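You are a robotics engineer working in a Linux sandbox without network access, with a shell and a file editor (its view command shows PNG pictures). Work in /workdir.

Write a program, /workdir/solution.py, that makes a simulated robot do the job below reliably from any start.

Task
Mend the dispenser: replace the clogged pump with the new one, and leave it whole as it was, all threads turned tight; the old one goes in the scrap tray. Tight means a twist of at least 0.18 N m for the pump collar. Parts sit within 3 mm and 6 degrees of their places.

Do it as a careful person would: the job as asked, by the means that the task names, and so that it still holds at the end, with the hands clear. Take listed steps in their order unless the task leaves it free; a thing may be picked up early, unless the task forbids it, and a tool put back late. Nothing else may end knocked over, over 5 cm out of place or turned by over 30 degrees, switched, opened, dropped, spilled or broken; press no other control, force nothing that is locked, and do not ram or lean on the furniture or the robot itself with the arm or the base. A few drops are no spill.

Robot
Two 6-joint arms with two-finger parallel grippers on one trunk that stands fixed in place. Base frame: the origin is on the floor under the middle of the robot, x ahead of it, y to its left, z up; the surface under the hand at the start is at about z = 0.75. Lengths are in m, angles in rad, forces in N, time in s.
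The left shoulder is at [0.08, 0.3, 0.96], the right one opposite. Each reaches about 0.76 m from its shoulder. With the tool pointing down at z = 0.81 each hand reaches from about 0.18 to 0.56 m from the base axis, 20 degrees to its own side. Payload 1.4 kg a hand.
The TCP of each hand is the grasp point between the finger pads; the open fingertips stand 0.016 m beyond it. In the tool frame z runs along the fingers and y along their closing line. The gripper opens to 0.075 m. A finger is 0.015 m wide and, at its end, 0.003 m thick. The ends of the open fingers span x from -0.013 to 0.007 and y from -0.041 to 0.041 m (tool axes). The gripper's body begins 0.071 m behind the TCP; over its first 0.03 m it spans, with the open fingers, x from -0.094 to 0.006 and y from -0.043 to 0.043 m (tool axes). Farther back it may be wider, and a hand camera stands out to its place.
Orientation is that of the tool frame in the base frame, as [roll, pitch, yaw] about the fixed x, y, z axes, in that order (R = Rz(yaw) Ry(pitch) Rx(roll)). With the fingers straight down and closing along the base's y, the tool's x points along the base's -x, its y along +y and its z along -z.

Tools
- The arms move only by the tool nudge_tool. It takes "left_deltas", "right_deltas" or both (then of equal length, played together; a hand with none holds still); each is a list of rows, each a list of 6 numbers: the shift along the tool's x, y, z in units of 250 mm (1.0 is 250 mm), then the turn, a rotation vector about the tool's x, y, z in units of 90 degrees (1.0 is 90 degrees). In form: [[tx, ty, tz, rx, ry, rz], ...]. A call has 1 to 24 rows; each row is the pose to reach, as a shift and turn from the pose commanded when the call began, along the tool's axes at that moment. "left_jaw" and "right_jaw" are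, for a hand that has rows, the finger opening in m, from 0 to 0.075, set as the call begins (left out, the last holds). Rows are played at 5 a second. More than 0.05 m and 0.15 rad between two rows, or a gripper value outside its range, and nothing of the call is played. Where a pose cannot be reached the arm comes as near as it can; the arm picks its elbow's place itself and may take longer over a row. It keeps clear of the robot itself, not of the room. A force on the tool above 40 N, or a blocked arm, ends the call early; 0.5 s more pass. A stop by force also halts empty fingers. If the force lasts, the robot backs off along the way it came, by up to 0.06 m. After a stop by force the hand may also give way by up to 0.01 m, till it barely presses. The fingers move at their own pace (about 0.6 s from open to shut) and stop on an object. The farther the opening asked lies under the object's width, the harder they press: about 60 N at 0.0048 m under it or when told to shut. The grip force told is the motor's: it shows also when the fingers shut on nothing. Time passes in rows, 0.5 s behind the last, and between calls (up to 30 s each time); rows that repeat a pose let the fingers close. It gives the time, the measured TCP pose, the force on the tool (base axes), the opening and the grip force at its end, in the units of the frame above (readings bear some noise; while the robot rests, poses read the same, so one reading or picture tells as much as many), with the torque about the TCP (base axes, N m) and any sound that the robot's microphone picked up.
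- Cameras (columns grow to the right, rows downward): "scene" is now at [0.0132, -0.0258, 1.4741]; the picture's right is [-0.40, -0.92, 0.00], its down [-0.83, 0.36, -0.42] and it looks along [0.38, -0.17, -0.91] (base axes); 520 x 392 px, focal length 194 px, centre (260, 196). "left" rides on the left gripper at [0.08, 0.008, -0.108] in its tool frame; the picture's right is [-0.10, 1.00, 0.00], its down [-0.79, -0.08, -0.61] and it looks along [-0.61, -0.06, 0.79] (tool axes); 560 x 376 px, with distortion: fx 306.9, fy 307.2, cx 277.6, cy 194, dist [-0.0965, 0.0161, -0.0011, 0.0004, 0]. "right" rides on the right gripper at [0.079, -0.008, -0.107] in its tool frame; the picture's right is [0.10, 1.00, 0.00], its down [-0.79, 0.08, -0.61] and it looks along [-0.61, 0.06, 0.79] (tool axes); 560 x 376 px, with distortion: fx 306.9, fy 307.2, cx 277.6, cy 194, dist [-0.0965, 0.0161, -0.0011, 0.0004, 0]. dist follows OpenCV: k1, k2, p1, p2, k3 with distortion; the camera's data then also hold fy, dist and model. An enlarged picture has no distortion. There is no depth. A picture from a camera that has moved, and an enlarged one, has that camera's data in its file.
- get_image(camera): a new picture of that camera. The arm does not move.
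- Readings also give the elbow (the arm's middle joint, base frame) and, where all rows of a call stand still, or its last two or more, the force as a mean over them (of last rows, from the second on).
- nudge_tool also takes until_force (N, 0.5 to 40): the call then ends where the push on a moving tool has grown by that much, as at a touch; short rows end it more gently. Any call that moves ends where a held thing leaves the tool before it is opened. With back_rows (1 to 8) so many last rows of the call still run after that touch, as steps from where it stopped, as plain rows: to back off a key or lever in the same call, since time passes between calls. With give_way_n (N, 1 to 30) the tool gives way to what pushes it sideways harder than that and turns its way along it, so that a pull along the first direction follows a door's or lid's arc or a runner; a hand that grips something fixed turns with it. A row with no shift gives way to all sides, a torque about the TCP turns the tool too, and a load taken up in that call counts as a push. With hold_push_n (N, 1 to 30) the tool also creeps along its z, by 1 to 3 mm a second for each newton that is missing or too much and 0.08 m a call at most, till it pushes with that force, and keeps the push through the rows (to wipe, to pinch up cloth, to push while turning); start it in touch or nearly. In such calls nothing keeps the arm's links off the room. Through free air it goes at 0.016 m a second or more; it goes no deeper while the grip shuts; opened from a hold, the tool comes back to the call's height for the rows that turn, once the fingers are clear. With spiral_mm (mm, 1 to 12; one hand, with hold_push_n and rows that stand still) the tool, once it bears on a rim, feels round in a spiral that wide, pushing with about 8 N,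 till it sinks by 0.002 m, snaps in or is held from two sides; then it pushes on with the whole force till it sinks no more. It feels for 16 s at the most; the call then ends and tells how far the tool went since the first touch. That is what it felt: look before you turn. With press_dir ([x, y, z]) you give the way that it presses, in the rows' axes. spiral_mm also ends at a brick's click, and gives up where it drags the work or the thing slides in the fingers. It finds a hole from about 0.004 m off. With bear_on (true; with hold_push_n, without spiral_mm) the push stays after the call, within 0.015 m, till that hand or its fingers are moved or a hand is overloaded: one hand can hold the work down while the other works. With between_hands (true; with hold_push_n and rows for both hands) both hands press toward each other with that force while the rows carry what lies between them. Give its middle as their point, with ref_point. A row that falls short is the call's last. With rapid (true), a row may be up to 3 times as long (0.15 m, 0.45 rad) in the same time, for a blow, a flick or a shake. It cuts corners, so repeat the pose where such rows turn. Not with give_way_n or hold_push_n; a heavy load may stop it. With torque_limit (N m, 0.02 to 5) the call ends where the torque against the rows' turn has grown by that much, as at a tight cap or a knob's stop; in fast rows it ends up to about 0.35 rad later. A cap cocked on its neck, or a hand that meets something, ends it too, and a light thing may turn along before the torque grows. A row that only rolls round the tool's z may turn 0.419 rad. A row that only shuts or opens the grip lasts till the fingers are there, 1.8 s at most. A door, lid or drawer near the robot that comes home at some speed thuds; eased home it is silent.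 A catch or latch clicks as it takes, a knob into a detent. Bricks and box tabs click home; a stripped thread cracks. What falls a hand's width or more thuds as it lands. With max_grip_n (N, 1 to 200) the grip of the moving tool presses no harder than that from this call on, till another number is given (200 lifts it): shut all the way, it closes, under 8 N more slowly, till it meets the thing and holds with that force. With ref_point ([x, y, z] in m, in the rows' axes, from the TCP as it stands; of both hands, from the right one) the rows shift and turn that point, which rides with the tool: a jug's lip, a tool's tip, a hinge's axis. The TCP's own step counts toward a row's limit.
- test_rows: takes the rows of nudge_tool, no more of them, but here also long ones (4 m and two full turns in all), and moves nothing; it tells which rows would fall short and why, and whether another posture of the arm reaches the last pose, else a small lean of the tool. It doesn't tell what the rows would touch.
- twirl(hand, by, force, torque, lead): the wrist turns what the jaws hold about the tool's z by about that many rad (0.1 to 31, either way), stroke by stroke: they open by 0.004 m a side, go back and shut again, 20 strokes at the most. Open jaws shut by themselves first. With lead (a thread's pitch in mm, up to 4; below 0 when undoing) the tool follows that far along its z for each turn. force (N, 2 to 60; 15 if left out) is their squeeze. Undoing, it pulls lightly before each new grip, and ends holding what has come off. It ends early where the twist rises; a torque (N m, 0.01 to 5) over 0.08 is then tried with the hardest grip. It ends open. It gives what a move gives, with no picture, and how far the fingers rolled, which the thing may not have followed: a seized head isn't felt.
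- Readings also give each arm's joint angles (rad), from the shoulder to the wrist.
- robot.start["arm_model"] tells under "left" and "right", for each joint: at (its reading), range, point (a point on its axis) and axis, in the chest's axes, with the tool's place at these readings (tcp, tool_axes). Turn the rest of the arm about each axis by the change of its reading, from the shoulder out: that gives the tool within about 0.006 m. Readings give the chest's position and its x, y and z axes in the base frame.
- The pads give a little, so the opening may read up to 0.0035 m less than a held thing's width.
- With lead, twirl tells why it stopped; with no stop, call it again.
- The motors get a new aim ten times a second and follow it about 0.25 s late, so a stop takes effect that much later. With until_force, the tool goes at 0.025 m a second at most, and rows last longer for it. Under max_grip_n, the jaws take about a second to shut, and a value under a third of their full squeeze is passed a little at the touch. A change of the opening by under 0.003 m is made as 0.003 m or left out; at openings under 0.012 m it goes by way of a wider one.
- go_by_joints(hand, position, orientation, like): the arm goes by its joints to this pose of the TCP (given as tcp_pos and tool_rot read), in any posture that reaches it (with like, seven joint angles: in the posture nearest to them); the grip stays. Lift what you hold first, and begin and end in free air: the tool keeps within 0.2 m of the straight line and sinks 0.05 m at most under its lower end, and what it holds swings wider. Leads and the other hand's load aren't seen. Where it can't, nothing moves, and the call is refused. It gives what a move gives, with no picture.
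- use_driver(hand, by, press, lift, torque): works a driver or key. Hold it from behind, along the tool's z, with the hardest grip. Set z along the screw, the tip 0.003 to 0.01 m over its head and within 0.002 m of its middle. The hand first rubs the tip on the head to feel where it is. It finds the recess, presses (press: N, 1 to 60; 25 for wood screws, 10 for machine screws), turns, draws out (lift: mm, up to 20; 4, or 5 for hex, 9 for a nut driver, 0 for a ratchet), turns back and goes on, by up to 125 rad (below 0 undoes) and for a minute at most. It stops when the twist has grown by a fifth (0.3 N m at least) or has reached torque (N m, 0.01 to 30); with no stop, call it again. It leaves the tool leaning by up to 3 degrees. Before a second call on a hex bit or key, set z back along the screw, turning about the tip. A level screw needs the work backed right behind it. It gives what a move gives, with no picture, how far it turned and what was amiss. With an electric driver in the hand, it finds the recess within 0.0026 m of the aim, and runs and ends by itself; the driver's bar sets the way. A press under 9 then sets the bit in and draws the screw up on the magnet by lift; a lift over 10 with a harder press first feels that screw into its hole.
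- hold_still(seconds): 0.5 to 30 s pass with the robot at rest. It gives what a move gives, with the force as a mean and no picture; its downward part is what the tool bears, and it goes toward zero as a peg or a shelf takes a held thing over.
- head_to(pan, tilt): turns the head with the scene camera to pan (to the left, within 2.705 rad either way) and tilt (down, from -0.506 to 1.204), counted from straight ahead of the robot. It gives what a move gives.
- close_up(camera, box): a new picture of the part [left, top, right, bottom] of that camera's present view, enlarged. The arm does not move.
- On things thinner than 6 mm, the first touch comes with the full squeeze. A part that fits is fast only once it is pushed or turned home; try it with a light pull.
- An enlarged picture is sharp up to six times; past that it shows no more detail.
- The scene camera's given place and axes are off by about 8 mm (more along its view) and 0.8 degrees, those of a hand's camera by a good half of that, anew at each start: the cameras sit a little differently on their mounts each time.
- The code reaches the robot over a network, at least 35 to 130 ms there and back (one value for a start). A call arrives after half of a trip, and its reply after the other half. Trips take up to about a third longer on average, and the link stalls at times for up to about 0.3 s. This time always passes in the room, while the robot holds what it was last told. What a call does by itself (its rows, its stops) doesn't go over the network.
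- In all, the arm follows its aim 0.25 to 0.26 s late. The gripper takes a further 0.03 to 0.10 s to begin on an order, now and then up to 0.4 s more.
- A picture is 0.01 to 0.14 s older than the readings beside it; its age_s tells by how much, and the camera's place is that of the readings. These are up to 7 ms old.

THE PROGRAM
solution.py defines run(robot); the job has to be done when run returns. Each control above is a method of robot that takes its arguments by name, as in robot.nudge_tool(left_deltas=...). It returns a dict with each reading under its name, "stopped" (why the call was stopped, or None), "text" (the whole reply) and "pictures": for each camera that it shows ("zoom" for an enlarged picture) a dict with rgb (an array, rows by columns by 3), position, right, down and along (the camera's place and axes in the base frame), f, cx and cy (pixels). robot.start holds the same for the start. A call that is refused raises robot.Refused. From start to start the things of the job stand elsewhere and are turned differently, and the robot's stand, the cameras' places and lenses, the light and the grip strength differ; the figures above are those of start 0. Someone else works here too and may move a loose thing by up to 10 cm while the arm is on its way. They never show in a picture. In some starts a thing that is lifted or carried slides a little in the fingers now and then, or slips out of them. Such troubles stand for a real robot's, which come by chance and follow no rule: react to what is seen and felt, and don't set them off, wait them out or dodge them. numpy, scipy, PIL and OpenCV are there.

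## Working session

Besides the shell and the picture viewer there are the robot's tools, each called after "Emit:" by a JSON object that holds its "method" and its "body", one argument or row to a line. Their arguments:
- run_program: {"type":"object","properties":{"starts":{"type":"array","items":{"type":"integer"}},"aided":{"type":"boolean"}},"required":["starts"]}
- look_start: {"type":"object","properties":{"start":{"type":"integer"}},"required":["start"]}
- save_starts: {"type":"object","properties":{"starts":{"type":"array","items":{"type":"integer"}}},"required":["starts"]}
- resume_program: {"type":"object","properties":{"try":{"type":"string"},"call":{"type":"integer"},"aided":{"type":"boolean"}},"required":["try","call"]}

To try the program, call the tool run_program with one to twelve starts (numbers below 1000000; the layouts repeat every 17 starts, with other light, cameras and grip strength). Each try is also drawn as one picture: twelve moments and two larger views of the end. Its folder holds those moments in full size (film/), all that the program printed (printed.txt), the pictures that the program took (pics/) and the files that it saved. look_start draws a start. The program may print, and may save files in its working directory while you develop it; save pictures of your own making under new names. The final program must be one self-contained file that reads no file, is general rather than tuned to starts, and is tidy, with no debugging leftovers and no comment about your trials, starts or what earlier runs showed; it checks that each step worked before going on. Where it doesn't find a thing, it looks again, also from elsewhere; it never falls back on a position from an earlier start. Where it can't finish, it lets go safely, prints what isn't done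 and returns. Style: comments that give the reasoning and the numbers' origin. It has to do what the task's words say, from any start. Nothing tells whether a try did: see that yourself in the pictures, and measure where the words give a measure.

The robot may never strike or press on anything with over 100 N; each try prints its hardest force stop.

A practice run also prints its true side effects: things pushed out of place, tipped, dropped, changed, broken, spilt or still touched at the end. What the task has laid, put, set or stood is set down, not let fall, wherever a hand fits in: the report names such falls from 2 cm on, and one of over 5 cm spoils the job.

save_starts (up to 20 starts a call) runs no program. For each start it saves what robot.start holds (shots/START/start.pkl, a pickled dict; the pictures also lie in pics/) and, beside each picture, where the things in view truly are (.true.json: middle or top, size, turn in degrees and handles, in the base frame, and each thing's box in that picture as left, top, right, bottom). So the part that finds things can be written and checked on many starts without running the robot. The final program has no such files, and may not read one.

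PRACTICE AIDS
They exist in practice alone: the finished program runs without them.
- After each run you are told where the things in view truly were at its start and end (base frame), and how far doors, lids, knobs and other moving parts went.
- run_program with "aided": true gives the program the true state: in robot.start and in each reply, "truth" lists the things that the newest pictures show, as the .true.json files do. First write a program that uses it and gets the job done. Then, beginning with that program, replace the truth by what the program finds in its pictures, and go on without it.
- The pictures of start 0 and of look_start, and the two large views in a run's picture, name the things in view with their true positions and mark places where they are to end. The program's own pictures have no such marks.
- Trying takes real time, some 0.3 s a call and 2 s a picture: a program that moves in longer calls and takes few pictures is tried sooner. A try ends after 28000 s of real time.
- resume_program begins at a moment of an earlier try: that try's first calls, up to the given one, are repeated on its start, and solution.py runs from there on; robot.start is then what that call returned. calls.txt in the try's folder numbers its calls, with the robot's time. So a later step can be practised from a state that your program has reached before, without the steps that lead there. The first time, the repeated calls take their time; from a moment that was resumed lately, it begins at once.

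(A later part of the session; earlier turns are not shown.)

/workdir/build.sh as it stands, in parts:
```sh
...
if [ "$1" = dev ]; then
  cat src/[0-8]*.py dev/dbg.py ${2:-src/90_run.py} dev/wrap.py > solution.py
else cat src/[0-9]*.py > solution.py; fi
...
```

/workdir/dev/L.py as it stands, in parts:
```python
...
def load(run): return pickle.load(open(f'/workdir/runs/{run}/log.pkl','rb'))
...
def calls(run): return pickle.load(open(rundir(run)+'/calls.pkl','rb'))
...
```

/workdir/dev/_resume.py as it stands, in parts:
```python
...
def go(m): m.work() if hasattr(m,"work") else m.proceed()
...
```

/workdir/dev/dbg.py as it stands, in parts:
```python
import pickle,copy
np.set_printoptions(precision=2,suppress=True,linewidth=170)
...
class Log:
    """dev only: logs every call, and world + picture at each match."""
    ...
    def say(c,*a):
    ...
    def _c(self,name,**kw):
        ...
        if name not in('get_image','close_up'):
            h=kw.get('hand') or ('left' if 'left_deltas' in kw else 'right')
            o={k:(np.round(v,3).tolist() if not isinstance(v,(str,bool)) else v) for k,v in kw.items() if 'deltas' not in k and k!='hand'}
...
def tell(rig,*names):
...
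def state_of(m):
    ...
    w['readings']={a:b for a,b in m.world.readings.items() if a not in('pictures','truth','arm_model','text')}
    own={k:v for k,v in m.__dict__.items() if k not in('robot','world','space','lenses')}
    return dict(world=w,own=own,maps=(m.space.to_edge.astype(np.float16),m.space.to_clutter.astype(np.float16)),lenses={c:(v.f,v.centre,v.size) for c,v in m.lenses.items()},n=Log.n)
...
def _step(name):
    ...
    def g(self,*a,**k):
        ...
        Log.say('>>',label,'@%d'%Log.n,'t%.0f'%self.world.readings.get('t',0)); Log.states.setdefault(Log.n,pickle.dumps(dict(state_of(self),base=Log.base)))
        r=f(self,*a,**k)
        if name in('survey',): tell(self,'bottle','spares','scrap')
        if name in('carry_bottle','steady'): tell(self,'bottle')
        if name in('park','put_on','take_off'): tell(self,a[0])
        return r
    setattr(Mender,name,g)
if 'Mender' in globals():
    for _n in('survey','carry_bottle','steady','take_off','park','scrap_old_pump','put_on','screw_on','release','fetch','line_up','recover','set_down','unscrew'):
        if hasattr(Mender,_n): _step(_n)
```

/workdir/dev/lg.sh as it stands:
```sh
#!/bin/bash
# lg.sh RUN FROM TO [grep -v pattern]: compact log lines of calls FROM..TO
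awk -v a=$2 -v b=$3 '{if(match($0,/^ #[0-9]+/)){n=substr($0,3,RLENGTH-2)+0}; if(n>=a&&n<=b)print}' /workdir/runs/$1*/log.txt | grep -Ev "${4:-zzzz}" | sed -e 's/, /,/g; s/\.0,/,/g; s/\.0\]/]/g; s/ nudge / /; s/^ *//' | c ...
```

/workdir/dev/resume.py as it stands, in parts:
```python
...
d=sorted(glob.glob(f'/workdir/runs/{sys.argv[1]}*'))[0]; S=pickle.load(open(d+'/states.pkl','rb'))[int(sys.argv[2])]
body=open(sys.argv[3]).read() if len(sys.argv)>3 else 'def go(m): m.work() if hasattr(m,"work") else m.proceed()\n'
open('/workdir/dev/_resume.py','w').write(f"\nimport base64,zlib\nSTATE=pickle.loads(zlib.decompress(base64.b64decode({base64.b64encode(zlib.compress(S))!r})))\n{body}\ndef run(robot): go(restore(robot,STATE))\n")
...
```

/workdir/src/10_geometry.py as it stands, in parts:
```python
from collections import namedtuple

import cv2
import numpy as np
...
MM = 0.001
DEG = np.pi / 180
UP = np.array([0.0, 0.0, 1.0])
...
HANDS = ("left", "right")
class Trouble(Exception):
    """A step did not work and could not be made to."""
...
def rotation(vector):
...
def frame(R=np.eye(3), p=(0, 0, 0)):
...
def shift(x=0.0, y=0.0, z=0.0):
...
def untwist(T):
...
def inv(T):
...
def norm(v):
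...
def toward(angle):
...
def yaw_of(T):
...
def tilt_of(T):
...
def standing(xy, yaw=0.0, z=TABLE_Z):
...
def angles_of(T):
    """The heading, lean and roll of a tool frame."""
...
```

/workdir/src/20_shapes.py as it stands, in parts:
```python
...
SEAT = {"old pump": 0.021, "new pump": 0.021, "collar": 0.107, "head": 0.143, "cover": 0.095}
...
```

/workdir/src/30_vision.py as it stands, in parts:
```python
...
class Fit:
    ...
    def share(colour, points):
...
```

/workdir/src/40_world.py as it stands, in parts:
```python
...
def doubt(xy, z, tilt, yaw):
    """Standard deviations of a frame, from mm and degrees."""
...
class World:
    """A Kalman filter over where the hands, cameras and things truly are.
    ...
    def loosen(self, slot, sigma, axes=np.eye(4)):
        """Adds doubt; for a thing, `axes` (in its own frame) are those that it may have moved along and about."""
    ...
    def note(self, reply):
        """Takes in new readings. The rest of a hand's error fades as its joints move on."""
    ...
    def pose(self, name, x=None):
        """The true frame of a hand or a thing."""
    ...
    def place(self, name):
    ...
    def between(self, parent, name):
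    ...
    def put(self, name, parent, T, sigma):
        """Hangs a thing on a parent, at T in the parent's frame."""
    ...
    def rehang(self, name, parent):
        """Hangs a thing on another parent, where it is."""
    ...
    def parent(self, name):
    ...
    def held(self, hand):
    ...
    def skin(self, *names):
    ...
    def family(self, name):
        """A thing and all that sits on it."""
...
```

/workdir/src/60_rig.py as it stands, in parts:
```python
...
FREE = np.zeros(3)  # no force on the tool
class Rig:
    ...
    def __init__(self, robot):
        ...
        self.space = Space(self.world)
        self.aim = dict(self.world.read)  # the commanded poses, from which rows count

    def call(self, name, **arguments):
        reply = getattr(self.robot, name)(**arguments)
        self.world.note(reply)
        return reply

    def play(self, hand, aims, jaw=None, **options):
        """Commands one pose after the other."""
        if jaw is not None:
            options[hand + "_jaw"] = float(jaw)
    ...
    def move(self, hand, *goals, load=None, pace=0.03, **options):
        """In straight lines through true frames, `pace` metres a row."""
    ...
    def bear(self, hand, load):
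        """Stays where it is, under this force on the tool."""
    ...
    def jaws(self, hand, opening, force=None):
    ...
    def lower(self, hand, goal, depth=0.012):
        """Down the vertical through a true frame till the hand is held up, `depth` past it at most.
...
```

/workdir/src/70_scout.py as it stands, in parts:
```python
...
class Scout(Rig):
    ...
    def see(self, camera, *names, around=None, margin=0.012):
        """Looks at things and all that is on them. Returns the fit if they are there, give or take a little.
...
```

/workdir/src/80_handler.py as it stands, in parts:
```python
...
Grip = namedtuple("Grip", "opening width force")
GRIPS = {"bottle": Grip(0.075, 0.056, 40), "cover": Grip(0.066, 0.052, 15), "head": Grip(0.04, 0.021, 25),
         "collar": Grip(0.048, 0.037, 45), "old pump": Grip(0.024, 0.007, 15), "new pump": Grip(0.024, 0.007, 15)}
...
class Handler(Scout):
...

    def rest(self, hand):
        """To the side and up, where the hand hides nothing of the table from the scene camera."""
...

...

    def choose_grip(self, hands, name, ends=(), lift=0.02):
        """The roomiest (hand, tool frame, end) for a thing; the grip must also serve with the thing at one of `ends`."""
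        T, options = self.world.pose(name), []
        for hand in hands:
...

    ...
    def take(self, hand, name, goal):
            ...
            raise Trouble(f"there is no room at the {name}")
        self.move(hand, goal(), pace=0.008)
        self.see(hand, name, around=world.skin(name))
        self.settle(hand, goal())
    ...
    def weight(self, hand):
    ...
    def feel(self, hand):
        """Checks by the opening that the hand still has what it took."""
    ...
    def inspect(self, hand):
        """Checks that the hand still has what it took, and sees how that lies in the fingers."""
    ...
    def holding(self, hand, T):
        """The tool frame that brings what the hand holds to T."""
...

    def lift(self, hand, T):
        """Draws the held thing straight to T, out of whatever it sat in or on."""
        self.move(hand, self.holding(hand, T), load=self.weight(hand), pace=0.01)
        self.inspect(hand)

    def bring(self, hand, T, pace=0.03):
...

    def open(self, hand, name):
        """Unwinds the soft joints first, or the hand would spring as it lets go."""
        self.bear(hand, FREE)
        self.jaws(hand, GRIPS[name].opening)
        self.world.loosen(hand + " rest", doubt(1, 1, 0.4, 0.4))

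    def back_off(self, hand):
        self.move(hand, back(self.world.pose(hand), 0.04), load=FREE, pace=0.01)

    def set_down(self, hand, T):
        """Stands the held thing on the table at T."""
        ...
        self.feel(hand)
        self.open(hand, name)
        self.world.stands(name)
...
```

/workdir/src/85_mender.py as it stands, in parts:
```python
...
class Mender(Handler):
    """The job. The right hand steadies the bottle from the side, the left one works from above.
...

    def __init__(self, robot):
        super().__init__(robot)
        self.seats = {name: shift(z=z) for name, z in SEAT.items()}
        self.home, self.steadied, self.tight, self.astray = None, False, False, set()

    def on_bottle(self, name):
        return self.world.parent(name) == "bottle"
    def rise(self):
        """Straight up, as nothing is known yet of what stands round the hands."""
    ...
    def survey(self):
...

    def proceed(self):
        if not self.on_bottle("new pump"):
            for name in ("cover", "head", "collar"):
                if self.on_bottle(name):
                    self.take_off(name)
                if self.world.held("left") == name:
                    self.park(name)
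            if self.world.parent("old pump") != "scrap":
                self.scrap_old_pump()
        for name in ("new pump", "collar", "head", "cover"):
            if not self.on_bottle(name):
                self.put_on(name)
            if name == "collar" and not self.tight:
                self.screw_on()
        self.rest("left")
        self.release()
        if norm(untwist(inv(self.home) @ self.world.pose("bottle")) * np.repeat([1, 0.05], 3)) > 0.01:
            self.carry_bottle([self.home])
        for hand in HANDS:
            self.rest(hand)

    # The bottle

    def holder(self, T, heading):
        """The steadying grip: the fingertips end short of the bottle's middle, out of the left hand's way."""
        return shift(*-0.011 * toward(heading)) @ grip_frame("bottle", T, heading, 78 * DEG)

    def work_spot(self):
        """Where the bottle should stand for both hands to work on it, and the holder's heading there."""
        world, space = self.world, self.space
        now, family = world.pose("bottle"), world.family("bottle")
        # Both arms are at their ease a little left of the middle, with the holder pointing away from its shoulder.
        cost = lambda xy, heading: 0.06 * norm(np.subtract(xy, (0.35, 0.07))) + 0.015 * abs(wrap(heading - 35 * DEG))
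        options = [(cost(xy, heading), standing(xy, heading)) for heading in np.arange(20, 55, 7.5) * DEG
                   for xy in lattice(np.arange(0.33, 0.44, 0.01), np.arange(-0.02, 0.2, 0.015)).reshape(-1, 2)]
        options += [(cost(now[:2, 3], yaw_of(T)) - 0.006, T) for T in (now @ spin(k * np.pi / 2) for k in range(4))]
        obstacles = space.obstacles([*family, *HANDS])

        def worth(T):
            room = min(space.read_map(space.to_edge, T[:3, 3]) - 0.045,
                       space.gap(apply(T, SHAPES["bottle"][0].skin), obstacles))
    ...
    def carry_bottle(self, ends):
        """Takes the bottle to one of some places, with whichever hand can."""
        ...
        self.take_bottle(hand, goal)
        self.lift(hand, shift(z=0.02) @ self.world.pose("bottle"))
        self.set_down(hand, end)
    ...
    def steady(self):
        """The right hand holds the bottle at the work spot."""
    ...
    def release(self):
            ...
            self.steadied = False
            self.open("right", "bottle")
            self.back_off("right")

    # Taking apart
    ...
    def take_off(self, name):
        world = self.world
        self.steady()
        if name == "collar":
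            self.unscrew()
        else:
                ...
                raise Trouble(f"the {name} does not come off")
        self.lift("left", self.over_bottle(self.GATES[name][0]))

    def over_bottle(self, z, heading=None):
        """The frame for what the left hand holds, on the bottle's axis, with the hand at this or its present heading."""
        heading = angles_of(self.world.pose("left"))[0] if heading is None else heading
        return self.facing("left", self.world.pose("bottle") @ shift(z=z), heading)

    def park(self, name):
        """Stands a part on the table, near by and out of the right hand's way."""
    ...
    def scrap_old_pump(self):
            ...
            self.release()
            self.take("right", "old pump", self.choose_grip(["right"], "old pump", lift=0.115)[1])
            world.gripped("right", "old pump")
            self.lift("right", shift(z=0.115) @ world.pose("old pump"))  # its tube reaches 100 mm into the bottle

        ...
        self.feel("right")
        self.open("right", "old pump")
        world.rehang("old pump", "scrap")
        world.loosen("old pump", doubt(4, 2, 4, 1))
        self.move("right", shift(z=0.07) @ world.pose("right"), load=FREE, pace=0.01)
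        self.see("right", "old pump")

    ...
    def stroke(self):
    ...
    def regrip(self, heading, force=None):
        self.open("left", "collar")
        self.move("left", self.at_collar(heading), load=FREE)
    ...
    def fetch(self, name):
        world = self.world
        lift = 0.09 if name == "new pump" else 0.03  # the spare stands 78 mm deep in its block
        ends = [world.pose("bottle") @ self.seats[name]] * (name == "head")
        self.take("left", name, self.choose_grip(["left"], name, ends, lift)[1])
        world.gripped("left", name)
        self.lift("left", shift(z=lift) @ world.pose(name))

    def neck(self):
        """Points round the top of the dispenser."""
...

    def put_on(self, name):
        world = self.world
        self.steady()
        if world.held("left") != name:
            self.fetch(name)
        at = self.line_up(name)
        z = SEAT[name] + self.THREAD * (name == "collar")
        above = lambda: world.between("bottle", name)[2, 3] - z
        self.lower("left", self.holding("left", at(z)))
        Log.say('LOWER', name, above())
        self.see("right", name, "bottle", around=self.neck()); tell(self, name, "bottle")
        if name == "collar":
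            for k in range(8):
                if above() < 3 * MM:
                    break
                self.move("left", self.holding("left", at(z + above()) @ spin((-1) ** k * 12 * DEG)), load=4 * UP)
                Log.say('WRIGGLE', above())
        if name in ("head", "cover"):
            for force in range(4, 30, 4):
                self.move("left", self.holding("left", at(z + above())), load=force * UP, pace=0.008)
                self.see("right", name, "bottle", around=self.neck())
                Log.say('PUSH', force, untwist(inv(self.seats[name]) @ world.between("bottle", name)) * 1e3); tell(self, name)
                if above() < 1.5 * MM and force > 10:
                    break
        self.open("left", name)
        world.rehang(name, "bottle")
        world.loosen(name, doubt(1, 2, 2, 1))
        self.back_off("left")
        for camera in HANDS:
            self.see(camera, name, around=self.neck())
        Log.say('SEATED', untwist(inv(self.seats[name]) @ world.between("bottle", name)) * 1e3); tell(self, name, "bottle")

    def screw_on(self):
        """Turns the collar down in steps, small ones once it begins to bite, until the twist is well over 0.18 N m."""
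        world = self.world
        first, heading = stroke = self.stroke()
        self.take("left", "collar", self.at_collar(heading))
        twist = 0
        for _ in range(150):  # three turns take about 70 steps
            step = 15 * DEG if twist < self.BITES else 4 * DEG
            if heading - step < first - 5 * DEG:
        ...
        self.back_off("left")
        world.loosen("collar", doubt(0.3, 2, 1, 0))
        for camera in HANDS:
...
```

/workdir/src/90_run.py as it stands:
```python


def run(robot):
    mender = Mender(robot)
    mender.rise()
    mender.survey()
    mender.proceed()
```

View /workdir/runs/019_start6/film.png

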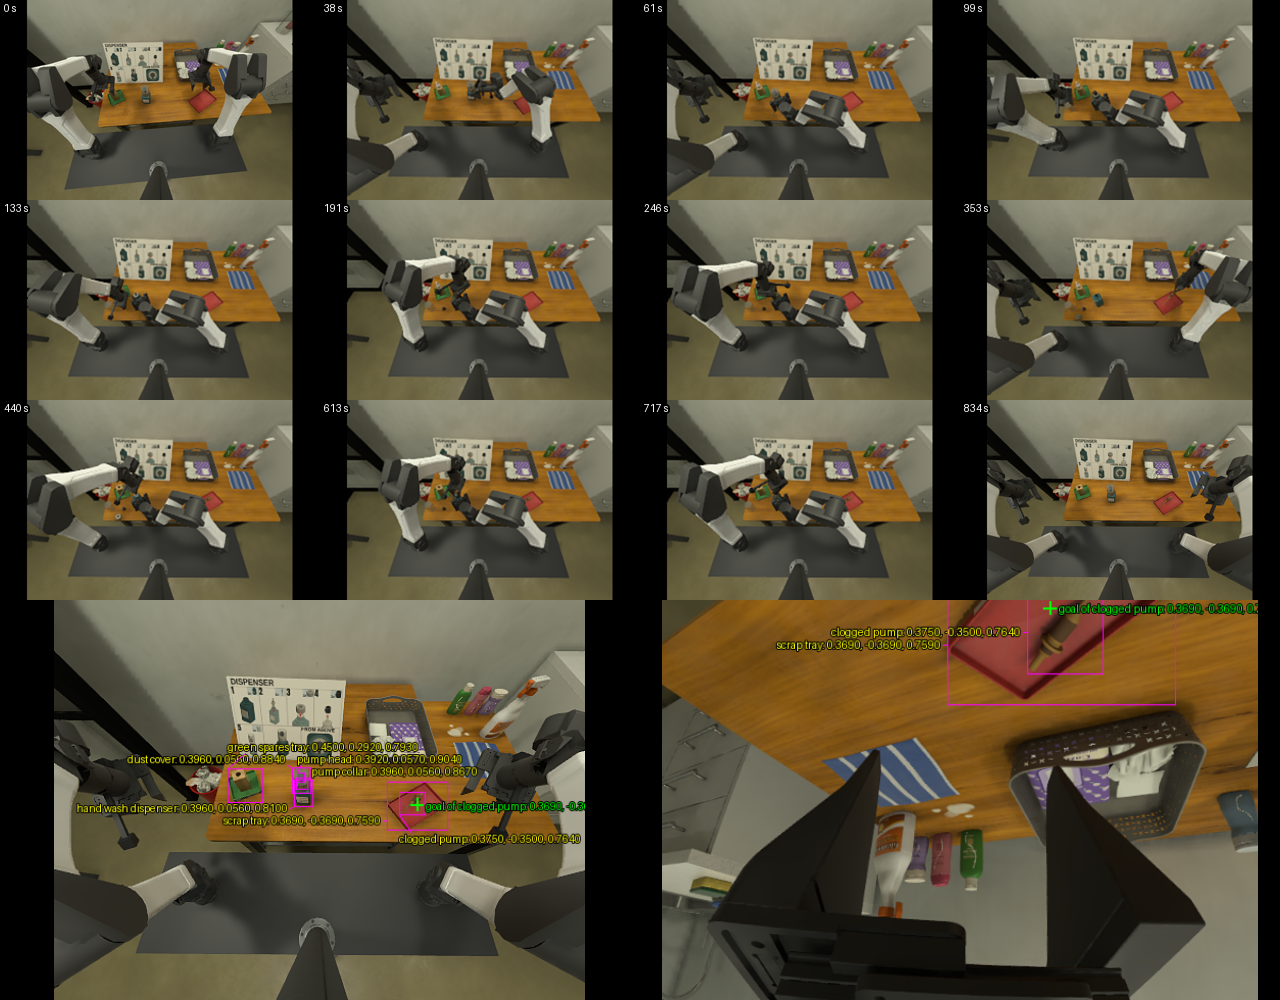

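```bash
cd /workdir; dev/lg.sh 017 59 66 look; dev/lg.sh 017 89 95 look; echo; dev/lg.sh 019 208 226 'look|='; echo; dev/lg.sh 019 266 288 'look|='
```

```text
#59 t77 l 1x[1.3,0.8,2.2,-0.1,0.4,0.1]  p [363.4,146.7,943.6] F [-2.6,1.2,-1] Mz 0.02 w 66.1 g 0 
#60 t79 l 6x[-0.2,-1.2,27.3,0.2,-0.3,0.2]  p [369.4,147.6,919.1] F [0,-0.6,0.1] Mz 0.03 w 66.1 g 0 
#62 t82 l 1x[0,0,0,0,0,0] {'max_grip_n': 15,'left_jaw': 0.0} p [369.1,147,915.7] F [-0.7,0.5,0.1] Mz 0.0 w 52.1 g 16 heard: pop
#63 t83 l 2x[-2.8,-1.7,-7.9,0.8,-0.7,-0]  p [370,146.5,920.5] F [0.3,-0.7,0.3] Mz 0.01 w 52.1 g 16 
#64 t84 l 1x[-3.3,-1.7,-6,0.8,-0.9,-0.1]  p [371.7,145,926.3] F [0.2,0.1,-0.9] Mz 0.01 w 52.1 g 17 
#65 t87 l 9x[-10.3,3.7,-64.1,-1.7,1.6,0.5]  p [369.2,147.5,995.4] F [-1.2,0.5,-0.7] Mz 0.03 w 52.1 g 16 
= cover est [370.5,147.9,925] yaw -57 tilt 0.0 TRUE(#66) [0.365,0.152,0.963] z [0.924,1.002] yaw -147.0 tilt 0
>> park cover @66 t87
>> set_down left @66 t87
#89 t120 l 1x[-1.1,-1.5,-0.1,0.1,0.3,-0.8]  p [372.3,145.2,911.7] F [-1.6,1.1,-1.6] Mz 0.0 w 38.8 g 0 
#90 t121 l 1x[-1.9,0.2,-1.3,0,0.1,0.3]  p [373.7,143.6,913.3] F [-0.2,1.3,-0.6] Mz 0.0 w 38.8 g 0 
#91 t123 l 1x[0,0,0,0,0,0] {'max_grip_n': 25,'left_jaw': 0.0} p [373.7,143.2,913] F [-0.9,-0.1,0.8] Mz -0.03 w 21.3 g 23 
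#92 t124 l 2x[-2.7,1.8,-8.5,-0.8,-0.9,-0]  p [374.4,143.4,917.2] F [0.2,0.8,-0.1] Mz -0.01 w 21.3 g 23 
#93 t124 l 1x[-3.1,1.6,-6.1,-0.7,-0.9,0.1]  p [374,142.9,923.6] F [-2,1.4,-2.1] Mz -0.03 w 21.3 g 23 
#94 t125 l 1x[3,-3.3,-7.3,1,1.9,-0.3]  p [373.4,144.2,932.2] F [-0.9,0.3,-0.7] Mz 0.02 w 21.3 g 23 
= head est [372.7,144.1,912.1] yaw -148 tilt 0.9 TRUE(#95) [0.361,0.155,0.923] z [0.912,0.934] yaw -146.0 tilt 1
>> park head @95 t125
>> set_down left @95 t125

#208 t704 l 1x[1.2,0,-1.5,0.2,0.3,0.2]  p [371.2,143.2,934] F [-2.8,0.5,-1.5] Mz -0.01 w 21.3 g 22 
#209 t705 l 2x[0.3,0.3,4,0,0,0.4]  p [371.4,143,931.9] F [0.4,-0.5,0.1] Mz 0.01 w 21.3 g 22 
#210 t706 l 1x[0.6,0.2,3.9,0.1,0.1,-0]  p [371.3,143.8,927.2] F [-2.9,2,-1] Mz 0.04 w 21.3 g 22 
#211 t707 l 2x[-0.1,-0,4.1,-0.2,-0.2,-0.4]  p [372,142.6,924] F [0.9,0.2,0.4] Mz -0.03 w 21.3 g 22 
#212 t708 l 2x[1.3,-0,3.8,-0,0.1,-0.1]  p [371.8,142.5,920.3] F [-0.9,0.5,0.2] Mz -0.01 w 21.3 g 23 
#213 t709 l 2x[1.3,0.2,3.8,-0.1,0.2,-0]  p [371.9,143,915.5] F [0,-0.4,0.6] Mz -0.03 w 21.3 g 22 
#214 t710 l 1x[0.9,-0.1,3.8,-0.1,0.2,-0]  p [372.2,142.9,913] F [0.8,-0.2,1] Mz -0.03 w 21.3 g 22 
#215 t711 l 1x[1.1,-0.3,3.8,0,0.3,-0]  p [371.6,141.6,911.9] F [0.5,0.3,3] Mz -0.03 w 21.3 g 23 
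#216 t712 l 2x[1.8,0.8,3.7,0.2,0.2,0.3]  p [372.1,142.5,911.9] F [0.2,-0.6,5.6] Mz 0.02 w 21.3 g 22 
LOWER head -0.0009590118044313367
#218 t713 l 1x[-1.1,-2.4,-2,0.8,0.3,-0]  p [371.2,141.3,912.8] F [-0.7,0.6,3.6] Mz -0.01 w 21.3 g 22 
PUSH 4 [ 0.86  0.11  0.15 13.43 -1.75  6.47]
#220 t715 l 2x[3.2,-2.7,7.4,0.9,2,0.2]  p [371.1,141.1,912.5] F [-0.7,0.5,6.2] Mz 0.0 w 21.3 g 22 
PUSH 8 [ 0.91  0.07  0.19  6.21 -4.81 -0.18]
#222 t717 l 2x[4.2,-2.4,8,0.8,1.3,-0.2]  p [371.1,141.2,912.2] F [-1,1,11.5] Mz -0.02 w 21.3 g 22 
PUSH 12 [ 0.84  0.05  0.12  0.39 -7.98  3.25]
#224 t720 l 6x[-11.8,5.1,-23.9,-2.2,-3.6,0.2]  p [371.3,141.4,913] F [0.2,0.3,-0.5] Mz 0.0 w 21.3 g 22 
#225 t721 l 1x[0,0,0,0,0,0] {'left_jaw': 0.04} p [371.3,141.5,913] F [-0.3,0.2,0.9] Mz 0.02 w 40.3 g 0 
#226 t723 l 7x[2.2,-0.4,-40.7,-0.1,0,-0.1]  p [367,146.9,949.2] F [-0.4,0.1,-0.2] Mz -0.02 w 40.3 g 0 

#267 t765 l 1x[0.7,-0.3,-0.3,-0,0.1,-0.1]  p [374.1,138.5,933.7] F [0.4,0.6,-0.6] Mz 0.01 w 51.7 g 13 
#268 t766 l 1x[0.9,0.3,3.9,0,0.1,-0.1]  p [374.1,139.1,931.5] F [1.7,0.2,0.9] Mz -0.03 w 51.7 g 12 
#269 t767 l 1x[0.6,-0.2,3.9,0.1,0.2,0]  p [373.9,139.1,927.5] F [-0.8,-0.2,-0.1] Mz 0.02 w 51.7 g 13 
#270 t768 l 2x[0.4,-0.1,4,-0.2,-0.2,0.1]  p [374.2,138.6,924.8] F [0,-0.6,1.4] Mz -0.03 w 51.7 g 12 
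#271 t769 l 2x[1,0.2,3.9,0.2,-0.1,-0]  p [373.8,138.9,921.2] F [1,0.3,0.1] Mz 0.0 w 51.7 g 12 
#272 t770 l 2x[0.4,0.1,4,0.1,-0.2,-0]  p [374.3,139.5,917.7] F [0.7,-0.6,2.4] Mz 0.0 w 51.7 g 12 
#273 t771 l 2x[0.6,-0.6,3.9,-0.2,0.1,0.1]  p [374,139.2,917.5] F [0.4,0,7] Mz 0.01 w 51.7 g 12 
#274 t772 l 1x[0.4,-0.2,3.9,-0.1,0.2,0]  p [373.8,138.5,917.5] F [1,-1,7.8] Mz -0.04 w 51.7 g 12 
LOWER cover 0.0006650814318327203
#276 t774 l 1x[5.1,-0.8,-4.4,0.1,1.5,-0.2]  p [373.5,138.6,917.7] F [-1.3,2,4.2] Mz -0.03 w 51.7 g 12 
PUSH 4 [   0.74    2.63    1.9     7.21    3.68 -826.01]
#278 t776 l 2x[5.5,-0.6,7.5,0,1.6,0]  p [373.4,138.4,917.5] F [0.7,0.6,7.2] Mz 0.0 w 51.7 g 13 
PUSH 8 [   0.79    2.58    2.      4.27    3.06 -822.37]
#280 t778 l 2x[5.4,-0.5,7.8,0,1.5,0]  p [373.1,138.6,917.1] F [0.2,-0.3,12.4] Mz -0.04 w 51.7 g 12 
PUSH 12 [   0.6     3.28    2.5     7.57    3.16 -820.7 ]
#282 t780 l 2x[5.3,-0.7,7.9,0,1.6,0]  p [372.9,138.7,916.6] F [-1.8,1.4,15] Mz -0.02 w 51.7 g 12 
PUSH 16 [   0.54    3.41    2.27    7.76    3.33 -824.49]
#284 t782 l 2x[5.4,-0.3,8.1,0,1.5,-0]  p [372.3,138.9,910.6] F [-2.1,1.1,14.8] Mz -0.06 w 51.7 g 13 heard: snap
PUSH 20 [  -0.23    3.1    -3.61    4.34    8.26 -828.67]
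#286 t786 l 8x[-23.5,2.7,-34.2,-0.6,-7.2,0.4]  p [373.4,139.4,910.9] F [-0.9,1.1,-0.8] Mz -0.04 w 51.7 g 12 
#287 t787 l 1x[0,0,0,0,0,0] {'left_jaw': 0.066} p [373.5,139.6,910.9] F [-0.2,1.6,-1.3] Mz -0.03 w 66.5 g 0 
#288 t789 l 7x[1.5,1.9,-40,-0,-0.3,-0.2]  p [366.7,143.2,948.4] F [-0.1,0.8,-0.5] Mz -0.02 w 66.5 g 0 
```

```bash
cd /workdir; grep -o -E '^ #[0-9]+ .*heard.*' runs/01[1-9]*/log.txt | sed -e 's/, /,/g' | cut -c1-220; python3 - <<'E'
import pickle
C=pickle.load(open('/workdir/runs/019_start6/calls.pkl','rb'))
r=C[283][2]; print([k for k in r]); print(r['text'][-300:])
E
```

```text
runs/011_start6/log.txt: #47 t46 nudge l 2x[-3.0,-0.5,-6.4,0.3,-0.8,0.1]  p [348.4,67.2,922.0] F [-2.6,2.4,-1.5] Mz -0.01 w 51.7 g 14 heard: pop
runs/012_start6/log.txt: #44 t43 nudge l 2x[-4.0,-1.7,-8.2,0.5,-0.9,-0.0]  p [347.4,67.2,922.9] F [-0.9,1.0,-1.0] Mz -0.05 w 51.7 g 14 heard: pop
runs/012_start6/log.txt: #193 t189 nudge r 1x[-16.7,-0.3,3.1,-0.1,-0.7,-0.2]  p [351.3,75.3,885.7] F [-0.4,-0.2,-0.9] Mz -0.05 w 30.0 g 0 heard: thud
runs/013_start6/log.txt: #41 t42 nudge l 2x[-4.3,-1.4,-6.1,0.2,-0.8,-0.1]  p [347.6,67.3,922.2] F [-0.4,0.2,-0.7] Mz -0.01 w 52.8 g 10 heard: pop
runs/014_start6/log.txt: #40 t40 nudge l 2x[-4.1,-1.0,-7.0,0.3,-0.8,0.0]  p [346.3,65.9,922.8] F [2.5,-2.3,-0.3] Mz -0.05 w 52.8 g 10 heard: pop
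runs/017_start6/log.txt: #62 t82 nudge l 1x[0.0,0.0,0.0,0.0,0.0,0.0] {'max_grip_n': 15,'left_jaw': 0.0} p [369.1,147.0,915.7] F [-0.7,0.5,0.1] Mz 0.0 w 52.1 g 16 heard: pop
runs/019_start6/log.txt: #284 t782 nudge l 2x[5.4,-0.3,8.1,0.0,1.5,-0.0]  p [372.3,138.9,910.6] F [-2.1,1.1,14.8] Mz -0.06 w 51.7 g 13 heard: snap
['stopped', 'text', 't', 'left_tcp_pos', 'left_tool_rot', 'left_contact_force', 'left_moment', 'left_width', 'left_grip_force', 'left_joint angles', 'left_elbow', 'right_tcp_pos', 'right_tool_rot', 'right_contact_force', 'right_moment', 'right_width', 'right_grip_force', 'right_joint angles', 'right_elbow', "left joints allow a turn about the tool's z of", 'chest position', 'chest axes', 'head pan, tilt', 'heard', 'truth']
7, 0.0, 2.152, -1.121, 2.117, 0.176]
right_elbow: [0.143, -0.1119, 1.1479]
left joints allow a turn about the tool's z of: [2.094, -2.094]
chest position: [-0.0002, -0.0002, 0.96]
chest axes: [[1.0, 0.0, 0.0003], [0.0, 1.0, 0.0001], [-0.0003, -0.0001, 1.0]]
head pan, tilt: [0.002, 1.101]
heard: snap
```

```bash
cd /workdir; python3 - <<'E'
p='src/60_rig.py'; s=open(p).read()
s=s.replace('''        reply = getattr(self.robot, name)(**arguments)
        self.world.note(reply)
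''','''        try:
            reply = getattr(self.robot, name)(**arguments)
        except self.robot.Refused as refusal:
            raise Trouble(f"the robot refused {name}: {refusal}")
        self.world.note(reply)
        self.heard += str(reply.get("heard", ""))
''')
s=s.replace('''from which rows count
''','''from which rows count
        self.heard = ""
''')
open(p,'w').write(s)

p='src/80_handler.py'; s=open(p).read()
s=s.replace('Grip(0.066, 0.052, 15)','Grip(0.066, 0.052, 30)')
s=s.replace('''    def rest(self, hand):''','''    def __init__(self, robot):
        super().__init__(robot)
        self.fingers_at = dict.fromkeys(HANDS)  # the thing that is between a hand's fingers, gripped or not
        self.astray = set()  # things that have slipped out and not been seen since

    def rest(self, hand):''',1)
s=s.replace('''        self.move(hand, goal(), pace=0.008)
''','''        self.fingers_at[hand] = name
        self.move(hand, goal(), pace=0.008)
''')
s=s.replace('''    def lift(self, hand, T):
        """Draws the held thing straight to T, out of whatever it sat in or on."""
        self.move(hand, self.holding(hand, T), load=self.weight(hand), pace=0.01)
        self.inspect(hand)
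''','''    def way_up(self, name):
        """How far a thing has to rise to be clear of what it sits in or on."""
        world = self.world
        own, others = world.skin(name), world.skin(*set(world.things) - set(world.family(name)))
        foot = own[own[:, 2].argmin()]
        near = norm(others[:, :2] - world.place(name)[:2]) < norm(own[:, :2] - world.place(name)[:2]).max() + 5 * MM
        return max(others[near, 2].max(initial=0) + 0.012 - foot[2], 0.02)

    def lift(self, hand):
        self.move(hand, shift(z=self.way_up(self.world.held(hand))) @ self.world.pose(hand), load=self.weight(hand), pace=0.01)
        self.inspect(hand)
''')
s=s.replace('''    def open(self, hand, name):
        """Unwinds the soft joints first, or the hand would spring as it lets go."""
        self.bear(hand, FREE)
        self.jaws(hand, GRIPS[name].opening)
''','''    def open(self, hand, load=FREE):
        """Unwinds the soft joints first, or the hand would spring as it lets go."""
        self.bear(hand, load)
        self.jaws(hand, GRIPS[self.fingers_at[hand]].opening)
''')
s=s.replace('''0.04), load=FREE, pace=0.01)
''','''0.04), load=FREE, pace=0.01)
        self.fingers_at[hand] = None
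''')
s=s.replace("self.open(hand, name)","self.open(hand)")
s=s.replace("def choose_grip(self, hands, name, ends=(), lift=0.02):","def choose_grip(self, hands, name, ends=()):")
s=s.replace("T, options = self.world.pose(name), []","T, lift, options = self.world.pose(name), self.way_up(name), []")
open(p,'w').write(s)

p='src/85_mender.py'; s=open(p).read()
s=s.replace("self.home, self.steadied, self.tight, self.astray = None, False, False, set()","self.home, self.steadied, self.fitted = None, False, set()")
i=s.index('    def proceed(self):'); j=s.index('    # The bottle')
s=s[:i]+'''    def proceed(self):
        world = self.world
        if world.parent("old pump") != "scrap":
            for name in ("cover", "head", "collar"):
                if self.on_bottle(name):
                    self.take_off(name)
                if world.held("left") == name:
                    self.park(name)
            self.scrap_old_pump()
        for name in ("new pump", "collar", "head", "cover"):
            if name not in self.fitted:
                if name != "collar" or not self.on_bottle(name):
                    self.put_on(name)
                if name == "collar":
                    self.screw_on()
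                self.check_seat(name)
        self.rest("left")
        self.release()
        if norm(untwist(inv(self.home) @ world.pose("bottle")) * np.repeat([1, 0.05], 3)) > 0.01:
            self.carry_bottle([self.home])
        for hand in HANDS:
            self.rest(hand)

    def withdraw(self):
        """Takes the hands off the work. They keep the parts that they carry."""
        self.steadied = False
        for hand in HANDS:
            with suppress(Trouble):
                self.feel(hand)
            with suppress(Trouble):
                if self.world.held(hand) == "bottle":
                    T = self.world.pose("bottle")
                    self.set_down(hand, standing(T[:3, 3], yaw_of(T)))
                elif self.world.held(hand):
                    self.lift(hand)
                elif self.fingers_at[hand]:
                    self.open(hand)
                    self.back_off(hand)

    def work(self):
        self.rise()
        for _ in range(4):
            try:
                self.survey()
                self.proceed()
                return
            except Trouble as trouble:
                print(f"{trouble}; looking again")
                self.withdraw()

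'''+s[j:]
s=s.replace('self.lift(hand, shift(z=0.02) @ self.world.pose("bottle"))','self.lift(hand)')
s=s.replace('self.open("right", "bottle")','self.open("right")').replace('self.open("right", "old pump")','self.open("right")').replace('self.open("left", "collar")','self.open("left")')
s=s.replace('self.lift("left", self.over_bottle(self.GATES[name][0]))','self.lift("left")')
s=s.replace('''"old pump", lift=0.115)[1])''','''"old pump")[1])''')
s=s.replace('''self.lift("right", shift(z=0.115) @ world.pose("old pump"))  # its tube reaches 100 mm into the bottle''','self.lift("right")')
s=s.replace('''        self.move("right", shift(z=0.07) @ world.pose("right"), load=FREE, pace=0.01)
''','''        self.back_off("right")
''')
s=s.replace('''        lift = 0.09 if name == "new pump" else 0.03  # the spare stands 78 mm deep in its block
''','')
s=s.replace("name, ends, lift)[1])","name, ends)[1])").replace('self.lift("left", shift(z=lift) @ world.pose(name))','self.lift("left")')
s=s.replace('''    def over_bottle(self, z, heading=None):
        """The frame for what the left hand holds, on the bottle's axis, with the hand at this or its present heading."""
        heading = angles_of(self.world.pose("left"))[0] if heading is None else heading
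''','''    def over_bottle(self, z, heading):
        """The frame on the bottle's axis for what the left hand holds, with the hand at this heading."""
''')
i=s.index('    def put_on(self, name):'); j=s.index('    def screw_on')
s=s[:i]+'''    def put_on(self, name):
        world = self.world
        self.steady()
        if world.held("left") != name:
            self.fetch(name)
        at = self.line_up(name)
        z = SEAT[name] + self.THREAD * (name == "collar")
        above = lambda: world.between("bottle", name)[2, 3] - z
        press = lambda force, T=np.eye(4): self.move("left", self.holding("left", at(z + above()) @ T), load=force * UP)
        self.lower("left", self.holding("left", at(z)))
        self.see("right", name, "bottle", around=self.neck())
        # Caught on a rim, it is wriggled under a light push, in a widening spiral.
        for k in range(12):
            if above() < 4 * MM:
                break
            press(4, frame(rotation((-1) ** k * 10 * DEG * UP), 0.3 * MM * k * toward(2.4 * k)))
        else:
            raise Trouble(f"the {name} does not go on")
        if name == "head":
            press(12)
        if name == "cover":  # it snaps home at 15 to 20 N, and pops off at a small pull
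            self.heard = ""
            for force in range(12, 37, 4):
                press(force)
                if "snap" in self.heard:
                    break
        self.feel("left")
        self.open("left", 2 * UP)
        world.rehang(name, "bottle")
        self.back_off("left")
        if name == "cover" and self.heard.rfind("snap") <= self.heard.rfind("pop"):
            raise Trouble("the cover has not snapped home")

    def check_seat(self, name):
        """Sees from two sides that a part sits at its height, upright, and the head with its nozzle as it was."""
        world = self.world
        world.loosen(name, doubt(0.5, 2, 1.5, 2))
        fits = [self.see(camera, name, around=self.neck()) for camera in HANDS]
        off = inv(self.seats[name]) @ world.between("bottle", name)
        seen = any(fit and fit.share[name] > self.SEEN for fit in fits)
        if not seen or abs(off[2, 3]) > 2.5 * MM or tilt_of(off) > 4 * DEG or name == "head" and abs(yaw_of(off)) > 4 * DEG:
            raise Trouble(f"the {name} does not sit right")
        world.put(name, "bottle", self.seats[name], world.SEATED)
        self.fitted.add(name)

'''+s[j:]
i=s.index('        world.loosen("collar", doubt(0.3, 2, 1, 0))')
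s=s[:i]
s=s.replace('''        first, heading = stroke = self.stroke()
''','''        self.steady()
        first, heading = stroke = self.stroke()
''')
open(p,'w').write(s)
p='src/10_geometry.py'; s=open(p).read()
s=s.replace("from collections import namedtuple\n","from collections import namedtuple\nfrom contextlib import suppress\n")
open(p,'w').write(s)
open('src/90_run.py','w').write('''

def run(robot):
    Mender(robot).work()
''')
p='dev/dbg.py'; s=open(p).read()
s=s.replace("'recover',","'withdraw','check_seat',")
s=s.replace("if name in('park','put_on','take_off'): tell(self,a[0])","if name in('park','check_seat','take_off'): tell(self,a[0])")
s=s.replace("        r=f(self,*a,**k)\n        if name in('survey',)","        if name=='withdraw': Log.say('!! TROUBLE',sys.exc_info()[1],[(t.name,t.lineno) for t in traceback.extract_tb(sys.exc_info()[2])if t.name not in('g','_c')][2:])\n        r=f(self,*a,**k)\n        if name in('survey',)")
s=s.replace("import pickle,copy","import pickle,copy,sys,traceback")
s=s.replace("h=kw.get('hand') or ('left' if 'left_deltas' in kw else 'right')","h=kw.get('hand') or ('right' if 'right_deltas' in kw else 'left')")
s+='''
if 'Mender' in globals():
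    _put=World.put
    def _p(self,name,parent,T,sigma):
        if sigma is World.SEATED and name in self.things and self.parent(name)=='bottle' and Log.n: Log.say('SEATED',name,untwist(inv(T)@self.between('bottle',name))*[1e3,1e3,1e3,57,57,57])
        _put(self,name,parent,T,sigma)
    World.put=_p
'''
open(p,'w').write(s)
p='dev/resume.py'; s=open(p).read()
s=s.replace('''def go(m): m.work() if hasattr(m,"work") else m.proceed()''','''def go(m):\\n    m.rise=lambda:0; s=m.survey\\n    def first(): m.survey=s\\n    m.survey=first; m.work()''')
s=s.replace("'def go(m):","'''def go(m):").replace("m.work()\\n'","m.work()\\n'''")
s=s.replace("'''def go(m):","'def go(m):").replace("m.work()\\n'''","m.work()\\n'")
open(p,'w').write(s)
p='dev/dbg.py'; s=open(p).read()
s=s.replace("if k not in('robot','world','space','lenses')}","if k not in('robot','world','space','lenses','rise','survey')}")
open(p,'w').write(s)
E
cat > dev/sum.sh <<'E'
#!/bin/bash
# sum.sh RUN : troubles, sounds and seats of all tries of a run
for d in /workdir/runs/$1*; do echo "== $(basename $d) $(grep -c . $d/calls.txt) calls"; grep -E '^!!|heard|Error|stopped|out of reach' $d/log.txt | grep -Ev 'heard: (pop|snap) *$' | sed -e 's/, /,/g; s/\.0,/,/g' | cut -c1-${2:-260} | head -${3:-8}; done
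E
chmod +x dev/sum.sh; ./build.sh dev; cat dev/resume.py | sed -n 4p
```

```text
1812 solution.py
body=open(sys.argv[3]).read() if len(sys.argv)>3 else 'def go(m):\n    m.rise=lambda:0; s=m.survey\n    def first(): m.survey=s\n    m.survey=first; m.work()\n'
```

Emit:
{"method": "run_program", "body": {
  "starts": [0,1,2,3],
  "aided": true
}}

```text
start 0: the program ran to its end; ended at 850 s after 664 calls; force stops 0; side effects: none; picture: runs/020_start0/film.png
truly, at the start (base frame, m): hand wash dispenser middle [0.384, -0.127, 0.81], turned -57.0 degrees; new pump middle [0.422, 0.195, 0.826], turned -82.0 degrees; pump head middle [0.38, -0.129, 0.904], turned -57.0 degrees; pump collar middle [0.384, -0.127, 0.867], turned -57.0 degrees; dust cover middle [0.384, -0.127, 0.884], turned -57.0 degrees; disp scrap top [0.345, -0.354, 0.754], turned -127.0 degrees; scrap tray middle [0.345, -0.354, 0.759], turned -127.0 degrees; green spares tray middle [0.422, 0.195, 0.793], turned -82.0 degrees; crumpled wet wipe middle [0.594, -0.326, 0.762], its own corners [[0.528, -0.287, 0.778], [0.56, -0.363, 0.753], [0.63, -0.38, 0.77], [0.619, -0.283, 0.753]], 54% lying open; pack of wet wipes middle [0.64, -0.442, 0.759]; plastic basket middle [0.673, -0.393, 0.788], turned -90.0 degrees; folded wet wipe middle [0.708, -0.32, 0.755], its own corners [[0.675, -0.282, 0.753], [0.674, -0.282, 0.753], [0.675, -0.283, 0.754], [0.676, -0.282, 0.754]], 27% lying open; leaflet middle [0.634, -0.027, 0.883], turned -85.0 degrees
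truly, at the end (base frame, m): hand wash dispenser middle [0.384, -0.127, 0.81], turned -57.0 degrees; new pump middle [0.385, -0.127, 0.839], turned -98.0 degrees; pump head middle [0.381, -0.13, 0.904], turned -45.0 degrees; pump collar middle [0.384, -0.127, 0.867], turned -105.0 degrees; dust cover middle [0.384, -0.127, 0.884], turned -135.0 degrees; clogged pump middle [0.341, -0.352, 0.764], turned -38.0 degrees; disp scrap top [0.345, -0.354, 0.754], turned -127.0 degrees; scrap tray middle [0.345, -0.354, 0.759], turned -127.0 degrees; green spares tray middle [0.421, 0.195, 0.793], turned -82.0 degrees; crumpled wet wipe middle [0.594, -0.326, 0.762], its own corners [[0.528, -0.287, 0.778], [0.56, -0.363, 0.753], [0.63, -0.38, 0.77], [0.619, -0.283, 0.753]], 54% lying open
the scrap is not to be seen; looking again
the jaws read 58 mm on the bottle; looking again

start 1: the program ran to its end; ended at 268 s after 184 calls; force stops 1, the hardest at 41 N; side effects: none; picture: runs/020_start1/film.png
truly, at the start (base frame, m): hand wash dispenser middle [0.407, 0.029, 0.81], turned -51.0 degrees; new pump middle [0.49, 0.33, 0.826], turned -56.0 degrees; pump head middle [0.404, 0.027, 0.904], turned -51.0 degrees; pump collar middle [0.407, 0.029, 0.867], turned -51.0 degrees; dust cover middle [0.407, 0.029, 0.884], turned -51.0 degrees; disp scrap top [0.433, -0.36, 0.754], turned -69.0 degrees; scrap tray middle [0.433, -0.36, 0.759], turned -69.0 degrees; green spares tray middle [0.49, 0.33, 0.793], turned -56.0 degrees; crumpled wet wipe middle [0.694, -0.226, 0.762], its own corners [[0.628, -0.187, 0.778], [0.66, -0.263, 0.753], [0.73, -0.28, 0.77], [0.719, -0.183, 0.753]], 54% lying open; fresh wet wipe middle [0.74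, -0.341, 0.76], its own corners [[0.664, -0.322, 0.76], [0.665, -0.36, 0.76], [0.815, -0.36, 0.76], [0.814, -0.322, 0.76]], 65% lying open; pack of wet wipes middle [0.74, -0.342, 0.759]; plastic basket middle [0.773, -0.293, 0.788], turned -90.0 degrees; leaflet middle [0.75, 0.085, 0.883], turned -85.0 degrees; folded wet wipe middle [0.808, -0.22, 0.755], its own corners [[0.775, -0.182, 0.753], [0.774, -0.182, 0.753], [0.775, -0.183, 0.754], [0.776, -0.182, 0.754]], 27% lying open; dish cloth middle [0.643, -0.642, 0.751], its own corners [[0.548, -0.543, 0.751], [0.543, -0.731, 0.751], [0.731, -0.738, 0.751], [0.737, -0.55, 0.751]], 100% lying open
truly, at the end (base frame, m): hand wash dispenser middle [0.359, 0.165, 0.81], turned -55.0 degrees; new pump middle [0.49, 0.33, 0.826], turned -56.0 degrees; pump head middle [0.356, 0.162, 0.904], turned -37.0 degrees; pump collar middle [0.359, 0.165, 0.867], turned -55.0 degrees; dust cover middle [0.351, 0.369, 0.789], turned -60.0 degrees; clogged pump middle [0.359, 0.165, 0.839], turned -56.0 degrees; disp scrap top [0.433, -0.36, 0.754], turned -69.0 degrees; scrap tray middle [0.433, -0.36, 0.759], turned -69.0 degrees; green spares tray middle [0.49, 0.33, 0.793], turned -56.0 degrees
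the jaws read 30 mm on the head; looking again
the jaws read 30 mm on the head; looking again
the left hand was stopped: stopped in row 1 (left hand): the force on the tool passed its limit at 41 N (the readings are from after the stop); the commanded pose is now the measured one; looking again
something holds the right hand back; looking again

start 2: the program ran to its end; ended at 66 s after 51 calls; force stops 0; side effects: none; picture: runs/020_start2/film.png
truly, at the start (base frame, m): hand wash dispenser middle [0.459, 0.171, 0.81], turned -164.0 degrees; new pump middle [0.447, 0.327, 0.826], turned -67.0 degrees; pump head middle [0.458, 0.175, 0.904], turned -164.0 degrees; pump collar middle [0.459, 0.171, 0.867], turned -164.0 degrees; dust cover middle [0.459, 0.171, 0.884], turned -164.0 degrees; clogged pump middle [0.459, 0.171, 0.839], turned -164.0 degrees; disp scrap top [0.367, -0.294, 0.754], turned -105.0 degrees; green spares tray middle [0.446, 0.327, 0.793], turned -67.0 degrees; scrap tray middle [0.367, -0.294, 0.759], turned -105.0 degrees; crumpled wet wipe middle [0.644, -0.226, 0.762], its own corners [[0.578, -0.187, 0.778], [0.61, -0.263, 0.753], [0.68, -0.28, 0.77], [0.669, -0.183, 0.753]], 54% lying open; fresh wet wipe middle [0.69, -0.341, 0.76], its own corners [[0.614, -0.322, 0.76], [0.615, -0.36, 0.76], [0.765, -0.36, 0.76], [0.764, -0.322, 0.76]], 65% lying open; pack of wet wipes middle [0.69, -0.342, 0.759]; plastic basket middle [0.723, -0.293, 0.788], turned -90.0 degrees; leaflet middle [0.719, 0.16, 0.883], turned -90.0 degrees; folded wet wipe middle [0.758, -0.22, 0.755], its own corners [[0.725, -0.182, 0.753], [0.724, -0.182, 0.753], [0.725, -0.183, 0.754], [0.726, -0.182, 0.754]], 27% lying open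; dish cloth middle [0.593, -0.642, 0.751], its own corners [[0.498, -0.543, 0.751], [0.493, -0.731, 0.751], [0.681, -0.738, 0.751], [0.687, -0.55, 0.751]], 100% lying open
truly, at the end (base frame, m): hand wash dispenser middle [0.459, 0.172, 0.81], turned -162.0 degrees; new pump middle [0.447, 0.327, 0.826], turned -67.0 degrees; pump head middle [0.458, 0.176, 0.904], turned -162.0 degrees; pump collar middle [0.459, 0.172, 0.867], turned -162.0 degrees; dust cover middle [0.459, 0.172, 0.884], turned -162.0 degrees; clogged pump middle [0.459, 0.172, 0.839], turned -162.0 degrees; disp scrap top [0.367, -0.294, 0.754], turned -105.0 degrees; scrap tray middle [0.367, -0.294, 0.759], turned -105.0 degrees; green spares tray middle [0.446, 0.327, 0.793], turned -67.0 degrees
the jaws read 59 mm on the bottle; looking again
the scrap is not to be seen; looking again
the scrap is not to be seen; looking again
the scrap is not to be seen; looking again

start 3: the program ran to its end; ended at 382 s after 256 calls; force stops 0; side effects: disp pump old is still touched; picture: runs/020_start3/film.png
truly, at the start (base frame, m): hand wash dispenser middle [0.434, -0.132, 0.81], turned -73.0 degrees; new pump middle [0.547, 0.206, 0.826], turned -64.0 degrees; pump head middle [0.43, -0.133, 0.904], turned -73.0 degrees; pump collar middle [0.434, -0.132, 0.867], turned -73.0 degrees; dust cover middle [0.434, -0.132, 0.884], turned -73.0 degrees; clogged pump middle [0.434, -0.132, 0.839], turned -73.0 degrees; disp scrap top [0.478, -0.396, 0.754], turned -74.0 degrees; scrap tray middle [0.478, -0.396, 0.759], turned -74.0 degrees; green spares tray middle [0.547, 0.206, 0.793], turned -64.0 degrees; crumpled wet wipe middle [0.694, -0.326,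 0.762], its own corners [[0.628, -0.287, 0.778], [0.66, -0.363, 0.753], [0.73, -0.38, 0.77], [0.719, -0.283, 0.753]], 54% lying open; pack of wet wipes middle [0.74, -0.442, 0.759]; plastic basket middle [0.773, -0.393, 0.788], turned -90.0 degrees; folded wet wipe middle [0.808, -0.32, 0.755], its own corners [[0.775, -0.282, 0.753], [0.774, -0.282, 0.753], [0.775, -0.283, 0.754], [0.776, -0.282, 0.754]], 27% lying open; leaflet middle [0.754, 0.03, 0.883], turned -93.0 degrees
truly, at the end (base frame, m): hand wash dispenser middle [0.355, 0.144, 0.81], turned -55.0 degrees; new pump middle [0.547, 0.206, 0.826], turned -64.0 degrees; pump head middle [0.409, 0.276, 0.761], turned -82.0 degrees; pump collar middle [0.4, 0.218, 0.76], turned -97.0 degrees; dust cover middle [0.352, 0.307, 0.789], turned -68.0 degrees; clogged pump middle [0.456, -0.386, 0.857], turned -167.0 degrees; disp scrap top [0.478, -0.396, 0.754], turned -74.0 degrees; scrap tray middle [0.478, -0.396, 0.759], turned -74.0 degrees; crumpled wet wipe middle [0.694, -0.326, 0.762], its own corners [[0.628, -0.287, 0.778], [0.66, -0.363, 0.753], [0.73, -0.38, 0.77], [0.719, -0.283, 0.753]], 54% lying open; fresh wet wipe middle [0.74, -0.441, 0.76], its own corners [[0.664, -0.422, 0.76], [0.665, -0.46, 0.76], [0.815, -0.46, 0.76], [0.814, -0.422, 0.76]], 65% lying open; pack of wet wipes middle [0.74, -0.442, 0.759]; plastic basket middle [0.773, -0.393, 0.788], turned -90.0 degrees; dish cloth middle [0.643, -0.742, 0.751], its own corners [[0.548, -0.643, 0.751], [0.543, -0.831, 0.751], [0.731, -0.838, 0.751], [0.737, -0.65, 0.751]], 100% lying open; folded wet wipe middle [0.808, -0.32, 0.755], its own corners [[0.775, -0.282, 0.753], [0.774, -0.282, 0.753], [0.775, -0.283, 0.754], [0.776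, -0.282, 0.754]], 27% lying open; green spares tray middle [0.547, 0.206, 0.793], turned -64.0 degrees
the scrap is not to be seen; looking again
the right hand was stopped: out of reach; looking again
the right hand was stopped: out of reach; looking again
the right hand was stopped: out of reach; looking again
```

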